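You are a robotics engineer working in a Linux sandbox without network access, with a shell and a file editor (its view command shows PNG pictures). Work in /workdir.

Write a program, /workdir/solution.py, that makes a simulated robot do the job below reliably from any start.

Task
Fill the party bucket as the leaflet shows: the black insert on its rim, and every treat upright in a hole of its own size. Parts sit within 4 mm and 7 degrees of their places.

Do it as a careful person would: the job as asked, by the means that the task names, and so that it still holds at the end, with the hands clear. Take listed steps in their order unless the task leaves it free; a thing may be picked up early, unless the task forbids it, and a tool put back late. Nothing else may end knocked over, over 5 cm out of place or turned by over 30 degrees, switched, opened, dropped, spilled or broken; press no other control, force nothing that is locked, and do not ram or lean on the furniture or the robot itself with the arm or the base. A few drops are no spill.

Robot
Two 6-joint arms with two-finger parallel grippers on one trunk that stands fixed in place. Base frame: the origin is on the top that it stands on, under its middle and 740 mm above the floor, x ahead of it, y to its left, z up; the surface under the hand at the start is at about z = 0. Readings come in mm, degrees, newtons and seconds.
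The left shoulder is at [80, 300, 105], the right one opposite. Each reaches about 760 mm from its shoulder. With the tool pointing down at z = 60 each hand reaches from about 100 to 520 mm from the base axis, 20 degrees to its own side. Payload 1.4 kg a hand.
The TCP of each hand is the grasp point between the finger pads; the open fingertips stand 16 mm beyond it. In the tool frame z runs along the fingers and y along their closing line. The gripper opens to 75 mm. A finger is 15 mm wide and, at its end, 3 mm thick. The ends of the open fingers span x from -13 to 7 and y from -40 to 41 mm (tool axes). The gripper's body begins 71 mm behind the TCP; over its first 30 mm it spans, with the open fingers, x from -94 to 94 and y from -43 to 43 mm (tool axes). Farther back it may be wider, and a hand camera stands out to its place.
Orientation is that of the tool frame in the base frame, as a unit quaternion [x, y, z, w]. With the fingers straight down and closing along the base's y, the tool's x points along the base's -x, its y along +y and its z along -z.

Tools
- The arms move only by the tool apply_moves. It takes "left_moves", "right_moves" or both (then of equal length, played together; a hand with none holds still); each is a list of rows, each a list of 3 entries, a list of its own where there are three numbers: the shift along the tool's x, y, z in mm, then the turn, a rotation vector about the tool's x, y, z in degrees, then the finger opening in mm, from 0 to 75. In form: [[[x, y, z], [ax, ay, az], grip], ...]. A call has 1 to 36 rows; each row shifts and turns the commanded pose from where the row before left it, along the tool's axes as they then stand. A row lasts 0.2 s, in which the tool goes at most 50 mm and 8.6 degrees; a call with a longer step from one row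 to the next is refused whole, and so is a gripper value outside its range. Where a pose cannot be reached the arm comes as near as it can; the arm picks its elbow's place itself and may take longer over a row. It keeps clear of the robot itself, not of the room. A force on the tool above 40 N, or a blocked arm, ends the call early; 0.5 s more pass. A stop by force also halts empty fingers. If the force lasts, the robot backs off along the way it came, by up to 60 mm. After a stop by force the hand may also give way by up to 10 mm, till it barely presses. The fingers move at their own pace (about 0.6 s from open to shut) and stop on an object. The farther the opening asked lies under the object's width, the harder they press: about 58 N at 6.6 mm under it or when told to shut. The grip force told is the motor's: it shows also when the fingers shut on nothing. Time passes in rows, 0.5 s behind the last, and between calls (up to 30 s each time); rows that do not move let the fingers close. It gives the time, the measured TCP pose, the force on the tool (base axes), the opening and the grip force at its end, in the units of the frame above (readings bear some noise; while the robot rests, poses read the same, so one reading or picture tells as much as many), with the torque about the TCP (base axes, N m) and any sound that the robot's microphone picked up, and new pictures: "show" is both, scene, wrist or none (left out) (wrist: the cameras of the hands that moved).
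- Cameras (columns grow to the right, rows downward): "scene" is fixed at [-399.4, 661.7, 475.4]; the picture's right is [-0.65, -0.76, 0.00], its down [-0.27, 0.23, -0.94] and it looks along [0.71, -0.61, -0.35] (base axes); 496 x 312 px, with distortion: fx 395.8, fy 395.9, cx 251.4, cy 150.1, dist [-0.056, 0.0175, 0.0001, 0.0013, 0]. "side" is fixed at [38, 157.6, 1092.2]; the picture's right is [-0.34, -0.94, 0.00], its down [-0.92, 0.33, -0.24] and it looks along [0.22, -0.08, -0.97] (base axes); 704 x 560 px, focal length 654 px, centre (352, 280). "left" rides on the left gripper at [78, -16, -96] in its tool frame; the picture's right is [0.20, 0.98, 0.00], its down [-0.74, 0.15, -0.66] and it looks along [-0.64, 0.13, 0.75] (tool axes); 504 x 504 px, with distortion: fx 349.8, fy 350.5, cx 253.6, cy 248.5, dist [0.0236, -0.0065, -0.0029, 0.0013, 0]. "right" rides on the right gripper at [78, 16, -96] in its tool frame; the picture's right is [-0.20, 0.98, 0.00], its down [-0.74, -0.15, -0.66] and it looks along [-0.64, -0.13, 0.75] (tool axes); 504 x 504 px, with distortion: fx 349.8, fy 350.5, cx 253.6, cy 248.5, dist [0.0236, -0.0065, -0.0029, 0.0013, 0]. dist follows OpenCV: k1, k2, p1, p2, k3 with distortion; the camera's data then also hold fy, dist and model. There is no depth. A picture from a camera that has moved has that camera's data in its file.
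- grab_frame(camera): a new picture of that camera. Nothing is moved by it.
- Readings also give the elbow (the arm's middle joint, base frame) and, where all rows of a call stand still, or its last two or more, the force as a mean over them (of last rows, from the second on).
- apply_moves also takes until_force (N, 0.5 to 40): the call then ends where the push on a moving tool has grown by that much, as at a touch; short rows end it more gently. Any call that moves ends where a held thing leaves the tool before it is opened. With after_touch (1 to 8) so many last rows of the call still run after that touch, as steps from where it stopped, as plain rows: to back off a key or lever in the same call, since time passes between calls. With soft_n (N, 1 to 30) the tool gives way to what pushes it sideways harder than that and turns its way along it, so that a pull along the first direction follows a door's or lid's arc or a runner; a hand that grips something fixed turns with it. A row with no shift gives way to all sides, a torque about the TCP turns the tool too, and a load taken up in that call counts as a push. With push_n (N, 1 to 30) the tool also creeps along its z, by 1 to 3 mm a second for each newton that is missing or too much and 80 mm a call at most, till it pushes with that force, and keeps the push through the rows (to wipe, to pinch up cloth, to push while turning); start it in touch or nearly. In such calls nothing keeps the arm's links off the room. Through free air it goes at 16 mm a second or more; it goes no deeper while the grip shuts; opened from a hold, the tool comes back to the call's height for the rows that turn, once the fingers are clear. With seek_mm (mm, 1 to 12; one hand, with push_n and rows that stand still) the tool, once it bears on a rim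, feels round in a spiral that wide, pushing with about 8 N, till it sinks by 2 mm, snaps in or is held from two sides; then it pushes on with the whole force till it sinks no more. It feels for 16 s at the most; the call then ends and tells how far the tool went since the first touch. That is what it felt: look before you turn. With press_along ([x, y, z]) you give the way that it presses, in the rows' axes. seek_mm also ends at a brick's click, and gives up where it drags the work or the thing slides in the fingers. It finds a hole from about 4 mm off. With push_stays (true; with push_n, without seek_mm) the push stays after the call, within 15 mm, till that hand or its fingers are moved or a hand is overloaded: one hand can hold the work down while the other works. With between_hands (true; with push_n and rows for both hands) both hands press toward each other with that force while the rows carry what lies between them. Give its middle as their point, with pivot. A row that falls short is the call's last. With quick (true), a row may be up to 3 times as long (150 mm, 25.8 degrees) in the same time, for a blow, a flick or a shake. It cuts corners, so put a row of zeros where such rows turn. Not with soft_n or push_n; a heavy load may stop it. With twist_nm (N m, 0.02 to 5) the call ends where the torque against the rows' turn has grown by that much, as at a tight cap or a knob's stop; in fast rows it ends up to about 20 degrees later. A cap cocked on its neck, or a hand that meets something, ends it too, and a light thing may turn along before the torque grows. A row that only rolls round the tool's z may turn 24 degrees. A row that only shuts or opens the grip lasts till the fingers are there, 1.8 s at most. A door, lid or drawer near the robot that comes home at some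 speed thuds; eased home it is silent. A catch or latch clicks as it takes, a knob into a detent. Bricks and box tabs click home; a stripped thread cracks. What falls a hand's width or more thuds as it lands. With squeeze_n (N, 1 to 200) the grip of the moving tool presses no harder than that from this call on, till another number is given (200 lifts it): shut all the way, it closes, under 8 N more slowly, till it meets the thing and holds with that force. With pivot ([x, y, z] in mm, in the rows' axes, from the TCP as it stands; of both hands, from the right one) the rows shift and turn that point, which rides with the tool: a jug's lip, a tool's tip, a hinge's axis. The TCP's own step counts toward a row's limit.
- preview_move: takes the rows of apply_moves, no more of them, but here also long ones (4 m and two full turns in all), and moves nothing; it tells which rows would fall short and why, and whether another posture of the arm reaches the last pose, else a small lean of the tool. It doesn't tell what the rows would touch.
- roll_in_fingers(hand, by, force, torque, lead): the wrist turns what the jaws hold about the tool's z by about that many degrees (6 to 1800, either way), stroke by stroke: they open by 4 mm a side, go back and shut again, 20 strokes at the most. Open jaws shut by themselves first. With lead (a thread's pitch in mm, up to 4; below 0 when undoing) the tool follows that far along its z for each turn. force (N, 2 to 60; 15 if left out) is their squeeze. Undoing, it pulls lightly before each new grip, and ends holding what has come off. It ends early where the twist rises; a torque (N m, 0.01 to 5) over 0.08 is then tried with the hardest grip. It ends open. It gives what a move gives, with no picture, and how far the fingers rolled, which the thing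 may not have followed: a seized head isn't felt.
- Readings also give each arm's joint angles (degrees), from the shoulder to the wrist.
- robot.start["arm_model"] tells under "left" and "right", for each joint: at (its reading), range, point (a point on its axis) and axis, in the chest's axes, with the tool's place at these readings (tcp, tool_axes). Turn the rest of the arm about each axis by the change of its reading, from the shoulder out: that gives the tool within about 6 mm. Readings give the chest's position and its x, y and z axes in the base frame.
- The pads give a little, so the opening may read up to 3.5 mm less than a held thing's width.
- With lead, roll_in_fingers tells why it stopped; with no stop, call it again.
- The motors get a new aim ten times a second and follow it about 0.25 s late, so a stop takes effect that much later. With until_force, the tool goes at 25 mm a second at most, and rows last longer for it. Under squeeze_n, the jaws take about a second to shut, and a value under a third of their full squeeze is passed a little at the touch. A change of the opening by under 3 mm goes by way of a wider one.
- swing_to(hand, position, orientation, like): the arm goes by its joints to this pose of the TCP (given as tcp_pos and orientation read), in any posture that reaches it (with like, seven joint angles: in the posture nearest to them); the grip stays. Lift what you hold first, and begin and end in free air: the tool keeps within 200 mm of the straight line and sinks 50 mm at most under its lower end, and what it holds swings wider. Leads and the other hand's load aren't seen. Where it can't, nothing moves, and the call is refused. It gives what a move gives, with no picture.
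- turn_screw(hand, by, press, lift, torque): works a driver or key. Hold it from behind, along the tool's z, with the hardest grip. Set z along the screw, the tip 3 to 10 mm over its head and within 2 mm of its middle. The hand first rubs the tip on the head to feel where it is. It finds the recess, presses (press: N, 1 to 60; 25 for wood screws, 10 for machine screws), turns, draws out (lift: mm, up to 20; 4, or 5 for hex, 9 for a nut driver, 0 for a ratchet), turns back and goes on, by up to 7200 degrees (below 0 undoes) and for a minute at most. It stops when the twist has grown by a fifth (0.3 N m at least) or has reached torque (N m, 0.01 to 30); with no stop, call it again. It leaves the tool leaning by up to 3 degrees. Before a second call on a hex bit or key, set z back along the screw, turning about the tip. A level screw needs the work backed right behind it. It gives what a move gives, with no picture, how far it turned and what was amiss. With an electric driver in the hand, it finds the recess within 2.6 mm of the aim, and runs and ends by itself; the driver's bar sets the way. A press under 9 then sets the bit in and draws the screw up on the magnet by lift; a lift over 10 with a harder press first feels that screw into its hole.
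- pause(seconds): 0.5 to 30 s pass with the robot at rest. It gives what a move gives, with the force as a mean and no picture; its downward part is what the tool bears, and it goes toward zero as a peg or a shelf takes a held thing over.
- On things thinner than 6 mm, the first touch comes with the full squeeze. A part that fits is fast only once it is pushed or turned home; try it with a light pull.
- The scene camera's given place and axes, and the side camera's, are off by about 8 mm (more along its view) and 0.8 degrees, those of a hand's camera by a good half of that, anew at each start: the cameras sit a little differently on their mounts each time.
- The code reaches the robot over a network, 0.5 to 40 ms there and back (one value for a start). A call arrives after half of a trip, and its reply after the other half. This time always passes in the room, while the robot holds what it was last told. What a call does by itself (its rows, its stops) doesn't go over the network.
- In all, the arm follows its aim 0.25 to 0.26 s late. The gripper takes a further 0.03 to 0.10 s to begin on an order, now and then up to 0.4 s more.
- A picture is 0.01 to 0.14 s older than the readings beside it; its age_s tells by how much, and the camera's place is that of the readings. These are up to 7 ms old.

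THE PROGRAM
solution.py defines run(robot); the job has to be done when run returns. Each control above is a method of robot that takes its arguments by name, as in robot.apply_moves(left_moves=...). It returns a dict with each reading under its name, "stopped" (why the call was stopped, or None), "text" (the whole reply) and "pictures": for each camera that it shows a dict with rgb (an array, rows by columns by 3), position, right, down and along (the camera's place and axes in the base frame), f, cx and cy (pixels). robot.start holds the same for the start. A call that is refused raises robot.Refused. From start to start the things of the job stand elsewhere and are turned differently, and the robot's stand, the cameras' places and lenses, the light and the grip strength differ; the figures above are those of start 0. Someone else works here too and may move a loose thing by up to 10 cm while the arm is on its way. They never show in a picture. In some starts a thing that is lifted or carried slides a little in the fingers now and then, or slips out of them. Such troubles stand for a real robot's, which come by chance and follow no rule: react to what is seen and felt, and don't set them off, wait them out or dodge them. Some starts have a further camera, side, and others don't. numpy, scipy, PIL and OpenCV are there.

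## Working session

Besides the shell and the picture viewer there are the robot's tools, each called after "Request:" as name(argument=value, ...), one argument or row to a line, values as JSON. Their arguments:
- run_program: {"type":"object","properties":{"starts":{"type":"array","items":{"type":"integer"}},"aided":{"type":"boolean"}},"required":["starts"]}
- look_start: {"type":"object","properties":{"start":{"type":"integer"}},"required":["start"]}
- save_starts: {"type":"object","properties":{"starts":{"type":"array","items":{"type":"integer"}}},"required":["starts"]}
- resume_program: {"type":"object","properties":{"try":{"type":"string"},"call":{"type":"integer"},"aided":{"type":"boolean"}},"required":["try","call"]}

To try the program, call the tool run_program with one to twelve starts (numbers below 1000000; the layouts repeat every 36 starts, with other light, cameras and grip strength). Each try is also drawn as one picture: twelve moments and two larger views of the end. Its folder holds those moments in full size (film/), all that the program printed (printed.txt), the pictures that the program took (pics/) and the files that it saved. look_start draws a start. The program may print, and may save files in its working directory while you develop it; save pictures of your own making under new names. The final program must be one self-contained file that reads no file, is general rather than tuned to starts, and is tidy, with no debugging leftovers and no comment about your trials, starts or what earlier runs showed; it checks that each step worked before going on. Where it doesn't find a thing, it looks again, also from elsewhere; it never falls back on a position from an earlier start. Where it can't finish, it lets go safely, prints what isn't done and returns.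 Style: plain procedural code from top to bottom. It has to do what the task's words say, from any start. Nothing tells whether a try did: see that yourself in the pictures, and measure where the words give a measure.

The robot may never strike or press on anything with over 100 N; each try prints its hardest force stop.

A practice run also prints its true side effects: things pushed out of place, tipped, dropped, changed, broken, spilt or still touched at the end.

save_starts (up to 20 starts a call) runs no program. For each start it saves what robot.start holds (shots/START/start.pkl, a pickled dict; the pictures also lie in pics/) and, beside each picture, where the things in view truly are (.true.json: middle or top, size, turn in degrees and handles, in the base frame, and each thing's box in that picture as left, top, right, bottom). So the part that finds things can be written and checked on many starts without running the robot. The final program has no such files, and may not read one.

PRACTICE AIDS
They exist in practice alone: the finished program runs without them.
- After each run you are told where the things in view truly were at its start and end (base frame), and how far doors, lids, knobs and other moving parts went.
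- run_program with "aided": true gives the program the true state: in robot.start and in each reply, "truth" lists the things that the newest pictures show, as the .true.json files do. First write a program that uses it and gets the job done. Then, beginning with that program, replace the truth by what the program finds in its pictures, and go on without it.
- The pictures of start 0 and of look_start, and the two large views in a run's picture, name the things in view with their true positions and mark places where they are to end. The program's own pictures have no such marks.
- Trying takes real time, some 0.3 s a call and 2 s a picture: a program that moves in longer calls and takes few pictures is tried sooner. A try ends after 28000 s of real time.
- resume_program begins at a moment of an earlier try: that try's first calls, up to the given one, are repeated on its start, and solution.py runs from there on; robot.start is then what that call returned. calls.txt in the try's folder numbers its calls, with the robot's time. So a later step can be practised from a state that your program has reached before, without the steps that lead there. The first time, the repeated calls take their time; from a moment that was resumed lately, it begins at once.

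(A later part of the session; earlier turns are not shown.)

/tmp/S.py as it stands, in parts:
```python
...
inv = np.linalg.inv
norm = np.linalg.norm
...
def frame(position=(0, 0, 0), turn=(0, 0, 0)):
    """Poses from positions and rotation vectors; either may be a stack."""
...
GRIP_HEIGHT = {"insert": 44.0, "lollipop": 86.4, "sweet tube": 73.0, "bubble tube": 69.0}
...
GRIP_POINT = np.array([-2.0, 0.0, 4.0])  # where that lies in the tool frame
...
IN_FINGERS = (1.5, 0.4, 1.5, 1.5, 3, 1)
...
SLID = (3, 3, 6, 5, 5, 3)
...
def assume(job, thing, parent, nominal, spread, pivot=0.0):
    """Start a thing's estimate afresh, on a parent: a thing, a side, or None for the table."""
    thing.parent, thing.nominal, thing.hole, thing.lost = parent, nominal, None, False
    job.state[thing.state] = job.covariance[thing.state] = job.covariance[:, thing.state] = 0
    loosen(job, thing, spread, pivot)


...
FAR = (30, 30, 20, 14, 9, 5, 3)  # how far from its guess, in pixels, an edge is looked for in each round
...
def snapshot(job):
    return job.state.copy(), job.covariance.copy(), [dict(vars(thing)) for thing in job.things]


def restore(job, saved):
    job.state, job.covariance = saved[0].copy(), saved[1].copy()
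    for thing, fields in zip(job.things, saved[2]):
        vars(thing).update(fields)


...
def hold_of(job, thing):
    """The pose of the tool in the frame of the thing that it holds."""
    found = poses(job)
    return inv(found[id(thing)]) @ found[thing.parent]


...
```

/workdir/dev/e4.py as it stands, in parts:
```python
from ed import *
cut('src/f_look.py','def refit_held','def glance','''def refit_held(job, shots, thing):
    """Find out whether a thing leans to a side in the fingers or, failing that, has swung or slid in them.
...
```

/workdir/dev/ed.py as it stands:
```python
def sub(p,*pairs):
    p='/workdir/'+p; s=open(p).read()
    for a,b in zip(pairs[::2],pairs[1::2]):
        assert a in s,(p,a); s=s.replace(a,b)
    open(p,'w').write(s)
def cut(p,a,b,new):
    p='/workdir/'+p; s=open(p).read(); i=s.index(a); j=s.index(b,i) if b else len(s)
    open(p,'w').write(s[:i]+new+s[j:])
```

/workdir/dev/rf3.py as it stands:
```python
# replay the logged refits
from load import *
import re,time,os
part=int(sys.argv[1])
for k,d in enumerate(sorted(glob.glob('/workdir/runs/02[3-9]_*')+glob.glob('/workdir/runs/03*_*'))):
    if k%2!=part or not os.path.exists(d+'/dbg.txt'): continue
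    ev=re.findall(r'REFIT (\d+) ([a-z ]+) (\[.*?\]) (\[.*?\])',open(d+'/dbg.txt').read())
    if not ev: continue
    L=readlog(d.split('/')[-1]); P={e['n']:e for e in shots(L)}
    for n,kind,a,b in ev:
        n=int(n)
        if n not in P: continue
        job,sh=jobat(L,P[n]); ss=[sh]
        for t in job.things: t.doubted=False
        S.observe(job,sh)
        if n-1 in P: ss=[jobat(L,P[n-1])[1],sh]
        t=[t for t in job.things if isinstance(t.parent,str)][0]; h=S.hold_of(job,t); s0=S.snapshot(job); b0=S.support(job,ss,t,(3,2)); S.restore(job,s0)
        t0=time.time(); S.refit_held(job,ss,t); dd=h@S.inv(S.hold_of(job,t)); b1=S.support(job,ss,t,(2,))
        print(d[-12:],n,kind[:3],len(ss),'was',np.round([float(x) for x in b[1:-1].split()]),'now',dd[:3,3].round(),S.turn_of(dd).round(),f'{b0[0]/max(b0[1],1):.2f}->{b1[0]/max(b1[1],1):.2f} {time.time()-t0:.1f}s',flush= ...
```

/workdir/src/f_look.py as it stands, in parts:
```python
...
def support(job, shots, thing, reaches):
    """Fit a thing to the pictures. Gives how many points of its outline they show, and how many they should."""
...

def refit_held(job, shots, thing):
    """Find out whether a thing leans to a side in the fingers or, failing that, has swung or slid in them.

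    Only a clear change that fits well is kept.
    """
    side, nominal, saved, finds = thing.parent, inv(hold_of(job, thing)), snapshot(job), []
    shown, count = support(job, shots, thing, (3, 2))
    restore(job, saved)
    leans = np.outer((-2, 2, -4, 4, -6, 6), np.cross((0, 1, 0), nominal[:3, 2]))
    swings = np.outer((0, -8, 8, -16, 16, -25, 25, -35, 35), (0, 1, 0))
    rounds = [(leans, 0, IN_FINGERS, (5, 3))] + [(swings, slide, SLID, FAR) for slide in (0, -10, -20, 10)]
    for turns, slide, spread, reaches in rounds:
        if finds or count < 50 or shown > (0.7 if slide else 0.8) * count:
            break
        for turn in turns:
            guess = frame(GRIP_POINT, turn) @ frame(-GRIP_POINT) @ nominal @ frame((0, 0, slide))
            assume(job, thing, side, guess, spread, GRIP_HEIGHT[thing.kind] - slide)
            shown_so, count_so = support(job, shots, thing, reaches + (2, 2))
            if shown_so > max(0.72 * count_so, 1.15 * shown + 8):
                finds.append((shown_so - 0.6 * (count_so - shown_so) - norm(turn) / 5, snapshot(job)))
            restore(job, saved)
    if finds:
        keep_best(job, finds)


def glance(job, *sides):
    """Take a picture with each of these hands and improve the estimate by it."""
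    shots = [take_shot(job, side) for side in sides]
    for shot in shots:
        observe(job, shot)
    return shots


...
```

View /tmp/v.png

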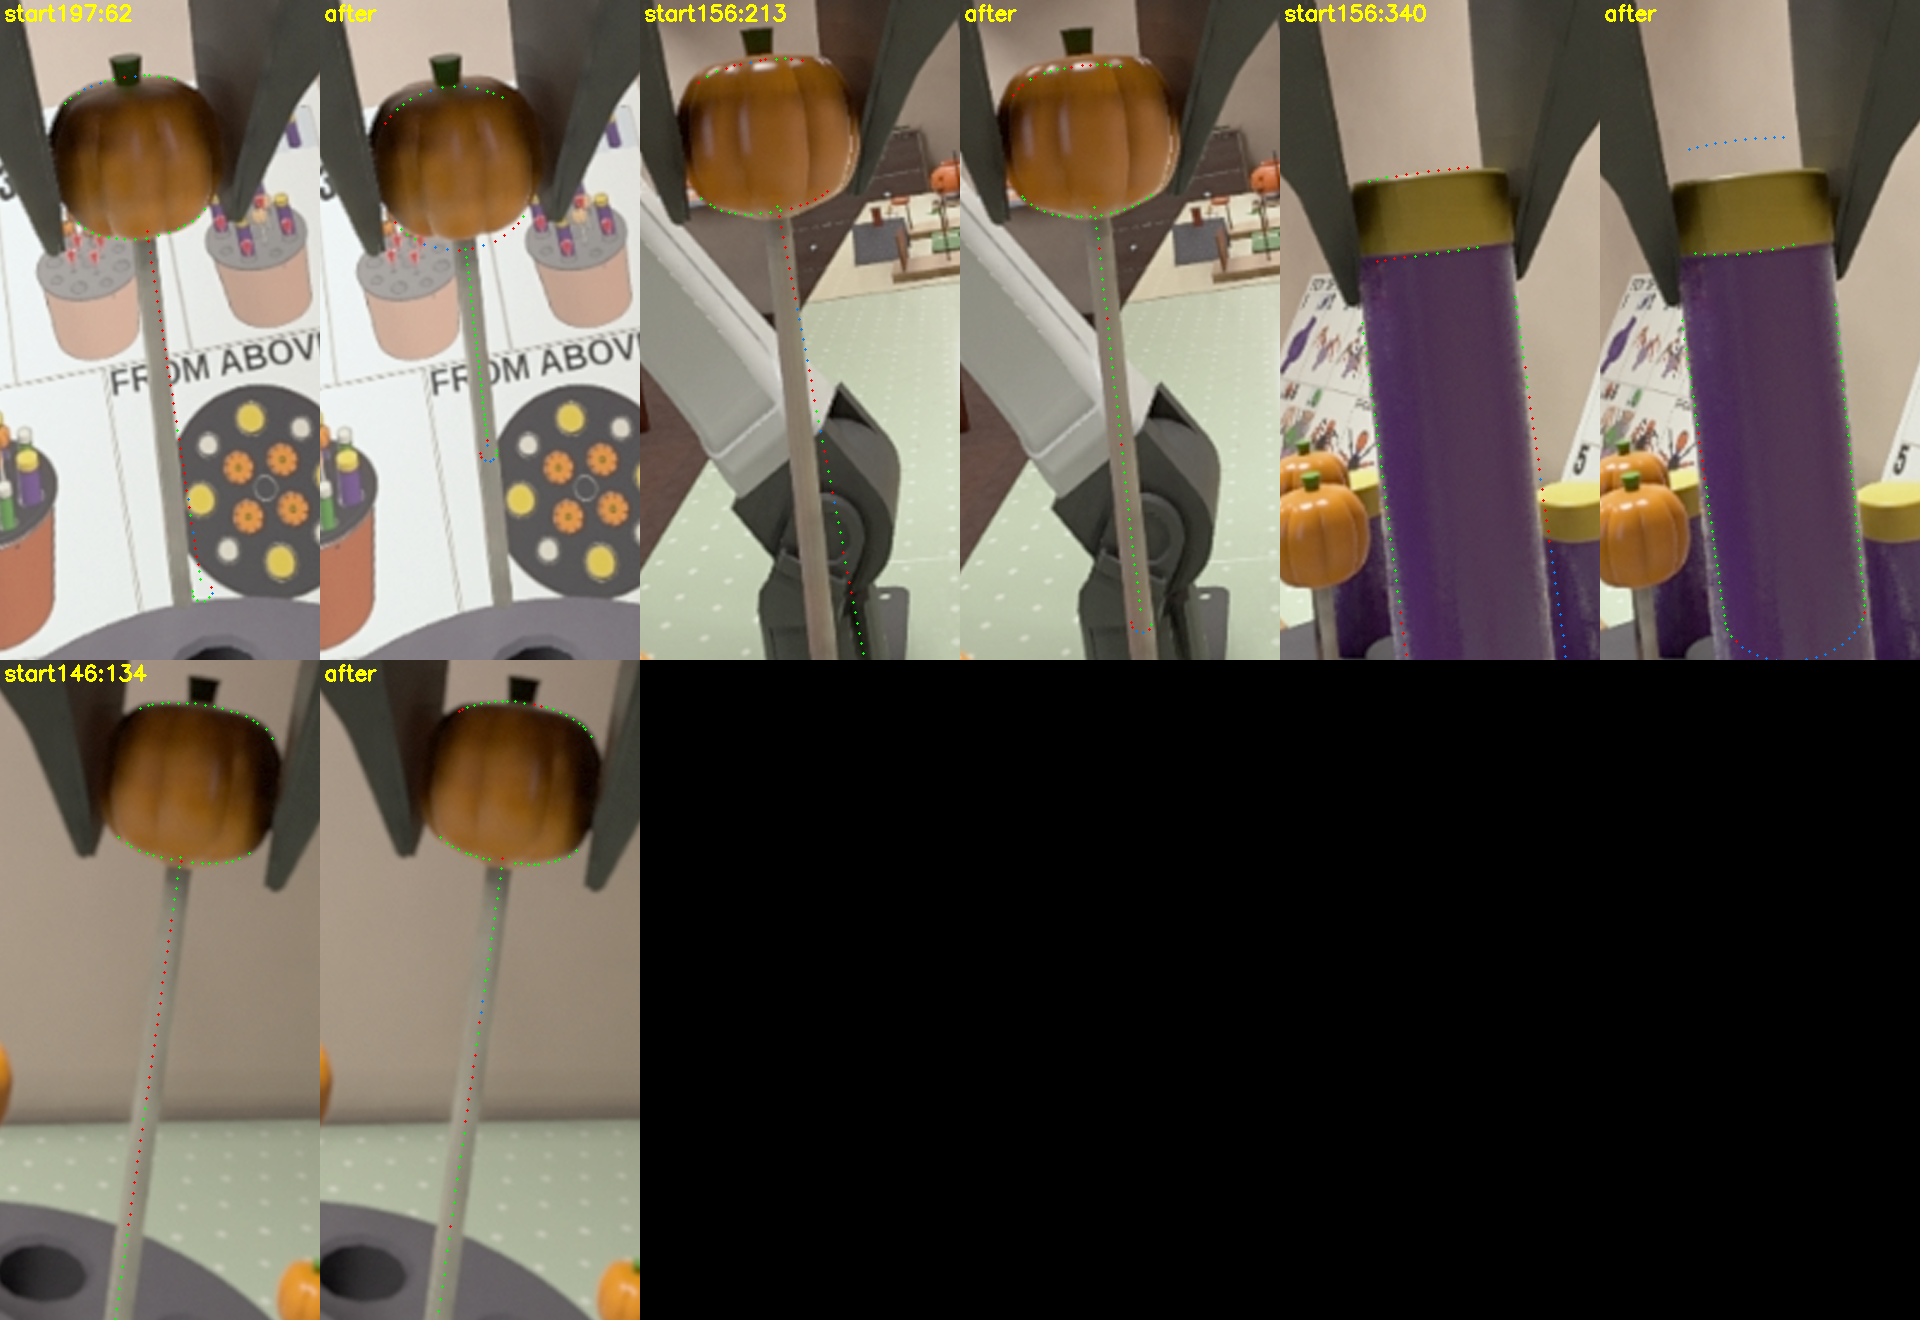

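```bash
cd /workdir/dev && grep -n "def keep_best" -A8 ../src/*.py && grep -n "def snapshot" -A16 ../src/*.py && cat > /tmp/e.py <<'EOF'
from ed import *
cut('src/f_look.py','def refit_held','def glance','''def refit_held(job, shots, thing):
    """Find out whether a thing leans to a side in the fingers or, failing that, has swung or slid in them.

    Only a change that fits clearly better than any smaller one is kept.
    """
    side, nominal, saved = thing.parent, inv(hold_of(job, thing)), snapshot(job)
    shown, count = support(job, shots, thing, (3, 2))
    leans = np.outer((0, -2, 2, -4, 4, -6, 6), np.cross((0, 1, 0), nominal[:3, 2]))
    swings = np.outer((0, -8, 8, -16, 16, -25, 25, -35, 35), (0, 1, 0))
    rounds = [(leans, 0, IN_FINGERS, (5, 3), 0.5)] + [(swings, slide, SLID, FAR, 0.72) for slide in (0, -10, -20, 10)]
    best = saved
    for turns, slide, spread, reaches, least_share in rounds:
        if count < 50 or shown > (0.7 if slide else 0.8) * count:
            break
        finds = []
        for turn in turns:
            restore(job, saved)
            guess = frame(GRIP_POINT, turn) @ frame(-GRIP_POINT) @ nominal @ frame((0, 0, slide))
            assume(job, thing, side, guess, spread, GRIP_HEIGHT[thing.kind] - slide)
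            shown_so, count_so = support(job, shots, thing, reaches + (2, 2))
            if shown_so > max(least_share * count_so, 1.15 * shown + 8):
                worth = shown_so - 0.6 * (count_so - shown_so) - norm(turn) / 5
                finds.append((worth, shown_so, count_so, snapshot(job)))
        if finds:
            _, shown, count, best = max(finds, key=lambda find: find[0])
    restore(job, best)


''')
EOF
cp /tmp/e.py ./e_tmp.py && python3 e_tmp.py && rm e_tmp.py && export OMP_NUM_THREADS=1 OPENBLAS_NUM_THREADS=1 && (timeout 550 python3 rf3.py 0 > /tmp/r0.txt 2>&1 & timeout 550 python3 rf3.py 1 > /tmp/r1.txt 2>&1; wait); cat /tmp/r0.txt /tmp/r1.txt | cut -c5-
```

```text
../src/d_search.py:90:def keep_best(job, finds):
../src/d_search.py-91-    """Restore the best of several (worth, snapshot) pairs."""
../src/d_search.py-92-    restore(job, max(finds, key=lambda find: find[0])[1])
../src/d_search.py-93-
../src/d_search.py-94-
../src/d_search.py-95-def agrees(things):
../src/d_search.py-96-    """Whether the latest fit showed the things, taken together, where it put them."""
../src/d_search.py-97-    counts = np.array([thing.seen.count * (3 if thing.kind in TREATS else 1) for thing in things])
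../src/d_search.py-98-    share = np.average([thing.seen.share for thing in things], weights=[thing.seen.count + 1e-6 for thing in things])
../src/d_search.py:80:def snapshot(job):
../src/d_search.py-81-    return job.state.copy(), job.covariance.copy(), [dict(vars(thing)) for thing in job.things]
../src/d_search.py-82-
../src/d_search.py-83-
../src/d_search.py-84-def restore(job, saved):
../src/d_search.py-85-    job.state, job.covariance = saved[0].copy(), saved[1].copy()
../src/d_search.py-86-    for thing, fields in zip(job.things, saved[2]):
../src/d_search.py-87-        vars(thing).update(fields)
../src/d_search.py-88-
../src/d_search.py-89-
../src/d_search.py-90-def keep_best(job, finds):
../src/d_search.py-91-    """Restore the best of several (worth, snapshot) pairs."""
../src/d_search.py-92-    restore(job, max(finds, key=lambda find: find[0])[1])
../src/d_search.py-93-
../src/d_search.py-94-
../src/d_search.py-95-def agrees(things):
../src/d_search.py-96-    """Whether the latest fit showed the things, taken together, where it put them."""
start113 483 bub 2 was [-0. -2.  0.] now [-1. -0.  0.] [-0. -2.  0.] 0.75->0.87 0.5s
start118 97 lol 2 was [ 0. -0. -0.] now [-1. -1.  0.] [-1. -0. -0.] 0.59->0.86 0.6s
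start118 154 lol 2 was [ 1. -2.  0.] now [ 1. -1. -0.] [-1. -0. -0.] 0.49->0.92 0.4s
start126 190 lol 1 was [3. 0. 0.] now [ 1.  4. -0.] [ 3. -0.  0.] 0.49->0.80 0.3s
start145 207 swe 2 was [-0.  0.  1.] now [ 0. -0. -0.] [-0.  0. -0.] 0.71->0.65 1.7s
start145 564 bub 2 was [-0. -2.  0.] now [-1. -0.  1.] [-0. -2. -0.] 0.71->0.88 0.4s
start147 201 lol 2 was [-3. -0. -0.] now [-0.  0. -0.] [ 0. -0. -0.] 0.57->0.57 5.6s
start149 228 swe 2 was [ 0. -0. -1.] now [ 0. -0.  0.] [-0. -0.  0.] 0.76->0.75 2.5s
start149 296 swe 2 was [ 0. -1.  1.] now [-1.  0.  1.] [ 0. -1. -0.] 0.65->0.81 4.8s
start149 334 bub 2 was [ 0. -2.  1.] now [ 0. -0. -0.] [-0.  0. -0.] 0.75->0.74 2.3s
start151 67 lol 2 was [ 0.  1. -0.] now [-0. -0. -0.] [ 0.  0. -0.] 0.71->0.65 2.9s
start151 75 lol 2 was [-0.  0. -0.] now [-2. -0.  0.] [-0.  1. -0.] 0.62->0.84 0.6s
start151 106 lol 2 was [ 0. -0.  0.] now [ 0. -0.  0.] [-0.  0.  0.] 0.73->0.65 2.8s
start151 113 lol 2 was [-0.  1.  0.] now [-2. -0.  0.] [-0.  1.  0.] 0.63->0.83 0.6s
start151 156 lol 1 was [ 2. -2.  0.] now [-0.  4.  0.] [3. 1. 0.] 0.45->0.82 1.5s
start151 282 swe 2 was [ 0. -1.  1.] now [-1.  0.  1.] [ 0. -1.  0.] 0.72->0.85 0.3s
start151 339 swe 2 was [ 0. -2. -4.] now [0. 0. 0.] [0. 0. 0.] 0.64->0.63 8.6s
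start151 445 bub 2 was [-0. -2.  0.] now [-1. -0.  0.] [ 0. -1.  0.] 0.77->0.87 0.5s
start151 524 bub 2 was [ 0. -0. -0.] now [-1.  1.  0.] [ 0. -0. -0.] 0.59->0.61 3.8s
start154 416 bub 2 was [-0. -2.  1.] now [-2. -0.  1.] [-0. -2.  1.] 0.73->0.91 2.3s
start154 455 bub 2 was [-1. -2.  0.] now [-1. -0.  2.] [-1. -2.  0.] 0.54->0.79 2.1s
start146 134 lol 1 was [-1. 13. -0.] now [-18.  -2.   2.] [-1. 13. -0.] 0.65->0.81 1.2s
start146 224 lol 1 was [-2.  4. -0.] now [ 2. -4. -0.] [-3. -1.  0.] 0.30->0.84 0.3s
start156 213 lol 1 was [ 3. -7.  0.] now [-1.  7.  0.] [4. 1. 0.] 0.41->0.73 4.0s
start156 217 lol 2 was [ 3.  7. -1.] now [-19.   4.   3.] [ 3.  7. -1.] 0.46->0.73 7.3s
start155 414 bub 2 was [ 2.  2. -0.] now [-2.  0.  1.] [0. 0. 0.] 0.41->0.81 0.3s
start198 217 lol 2 was [-0. -1.  0.] now [ 4. -0. -1.] [-0. -1.  0.] 0.59->0.77 4.7s
start115 381 bub 2 was [-0. -2.  1.] now [-1. -0.  2.] [-0. -2.  1.] 0.58->0.91 2.4s
start119 56 lol 2 was [ 1. -1. -0.] now [-2.  1.  1.] [ 1. -1. -0.] 0.40->0.67 7.8s
start119 60 lol 2 was [0. 2. 0.] now [-2. -2.  1.] [-1.  1. -0.] 0.54->0.69 2.0s
start119 234 swe 2 was [-1. -1. -0.] now [0. 0. 0.] [-0.  0. -0.] 0.47->0.48 5.9s
start119 240 swe 2 was [ 1.  3. -0.] now [-1.  0. -2.] [ 1.  2. -0.] 0.61->0.81 1.7s
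start119 401 bub 2 was [ 2. -0.  0.] now [-2.  1.  2.] [ 1. -0.  0.] 0.44->0.66 5.5s
start119 405 bub 2 was [1. 1. 0.] now [-2.  0.  1.] [0. 1. 0.] 0.49->0.76 1.7s
start119 420 bub 2 was [ 1. -0.  0.] now [-2.  1.  2.] [ 1. -0.  0.] 0.59->0.81 1.6s
start119 423 bub 2 was [ 1. -0.  0.] now [-1.  1.  1.] [1. 0. 0.] 0.55->0.83 0.4s
start122 342 bub 2 was [-0. -1.  1.] now [-1.  0.  1.] [-0. -1. -0.] 0.76->0.91 0.5s
start122 418 bub 2 was [ 0. -0.  0.] now [2. 1. 0.] [ 0. -1.  0.] 0.50->0.75 1.9s
start125 59 lol 1 was [4. 8. 0.] now [0. 3. 0.] [ 2. -1. -0.] 0.55->0.97 0.3s
start125 63 lol 2 was [ -2. -10.   1.] now [11. -2.  3.] [ -2. -10.   1.] 0.49->0.75 4.4s
start125 171 lol 2 was [ 3. -0. -1.] now [-0.  5.  1.] [ 3. -0. -0.] 0.53->0.77 2.6s
start125 266 swe 1 was [ 2. -0.  0.] now [1. 4. 0.] [ 4. -0.  0.] 0.35->0.52 4.7s
start144 248 swe 2 was [1. 6. 0.] now [ 0. -0. -0.] [-0.  0.  0.] 0.33->0.31 5.1s
start144 342 swe 1 was [-1. -4.  0.] now [-0.  0.  0.] [ 0. -0. -0.] 0.38->0.17 4.1s
start144 347 swe 2 was [0. 2. 1.] now [-7.  2.  8.] [0. 2. 1.] 0.47->0.81 1.9s
start146 286 swe 1 was [ -2. -12.  -0.] now [0. 0. 0.] [ 0. -0. -0.] 0.50->0.51 4.2s
start146 289 swe 1 was [ 2. 13.  1.] now [-18.   3.   0.] [ 2. 13.  1.] 0.42->1.00 1.3s
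start146 395 bub 2 was [ 0. -2.  0.] now [-0. -0.  0.] [ 0. -0. -0.] 0.73->0.72 2.1s
start146 435 bub 2 was [ 1. -2. -0.] now [-3.  1.  1.] [ 2. -0. -1.] 0.46->0.67 1.4s
start146 440 bub 2 was [ 0.  0. -0.] now [0. 0. 0.] [-0.  0.  0.] 0.64->0.44 4.6s
start148 56 lol 1 was [-1.  0.  0.] now [-0. -0.  0.] [-0.  0. -0.] 0.72->0.73 1.1s
start148 186 lol 1 was [ 0.  0. -0.] now [ 0. -0.  0.] [ 0.  0. -0.] 0.66->0.65 4.0s
start148 260 swe 2 was [-0. -1.  1.] now [ 0. -0.  0.] [-0. -0. -0.] 0.79->0.72 1.5s
start148 363 bub 2 was [ 0. -1. -0.] now [ 0. -0.  0.] [0. 0. 0.] 0.79->0.73 1.6s
start150 99 lol 2 was [-1. -0.  0.] now [-0. -0.  0.] [ 0.  0. -0.] 0.63->0.54 7.5s
start150 106 lol 2 was [ 2.  1. -0.] now [-0. -0.  0.] [-0.  0.  0.] 0.71->0.57 1.7s
start150 393 bub 2 was [ 0. -2. -0.] now [-2. -0.  1.] [-0. -1.  0.] 0.73->0.94 0.3s
start153 274 swe 2 was [1. 3. 1.] now [-5.  1.  0.] [1. 3. 0.] 0.40->0.81 2.3s
start145 165 lol 1 was [  3. -32.   1.] now [-2. -4.  1.] [-3.  1. -0.] 0.27->0.59 4.0s
start149 284 swe 2 was [-1.  3. -0.] now [-6. -2.  1.] [-1.  3. -0.] 0.67->0.91 1.6s
start156 340 swe 1 was [ -1. -17.  -0.] now [1. 2. 0.] [ 2. -1. -0.] 0.50->0.61 3.2s
start156 344 swe 2 was [ 3. 11.  0.] now [-13.   3.  -1.] [ 3. 11.  0.] 0.42->0.87 1.5s
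start192 184 lol 2 was [-0. -1.  0.] now [ 3. -0. -0.] [-0. -1.  0.] 0.60->0.83 0.4s
start197 62 lol 1 was [ -1. -20.  -1.] now [-0.  4.  0.] [ 3.  0. -0.] 0.45->0.72 1.2s
start197 87 lol 2 was [ 3. 19. -0.] now [-32.   4.   8.] [ 3. 19.  0.] 0.62->0.72 1.6s
start201 82 lol 1 was [ 4.  7. -0.] now [ 1.  4. -0.] [ 3. -1. -0.] 0.50->0.93 0.2s
start201 87 lol 2 was [-1. -7.  0.] now [13. -2.  0.] [-1. -7.  0.] 0.60->0.82 1.9s
```

```bash
cd /workdir && cat src/*.py > solution.py && python3 -c "import ast;ast.parse(open('solution.py').read())" && cp solution.py old/final_$(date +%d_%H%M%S).py && wc solution.py && awk 'length>120' solution.py | wc -l && grep -n "keep_best" solution.py | head && grep -nE "truth|open\(|pickle|import " solution.py; python3 -m pyflakes solution.py 2>&1 | head
```

```text
 1754 10959 86032 solution.py
0
716:def keep_best(job, finds):
757:            keep_best(job, finds)
782:    keep_best(job, finds or [(0, without)])
840:        keep_best(job, finds)
7:import functools
8:import heapq
9:import itertools
10:from collections import Counter
11:from types import SimpleNamespace
13:import cv2
14:import numpy as np
15:from numpy.lib.stride_tricks import sliding_window_view
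16:from scipy.spatial.transform import Rotation
python3.13: No module named pyflakes
```

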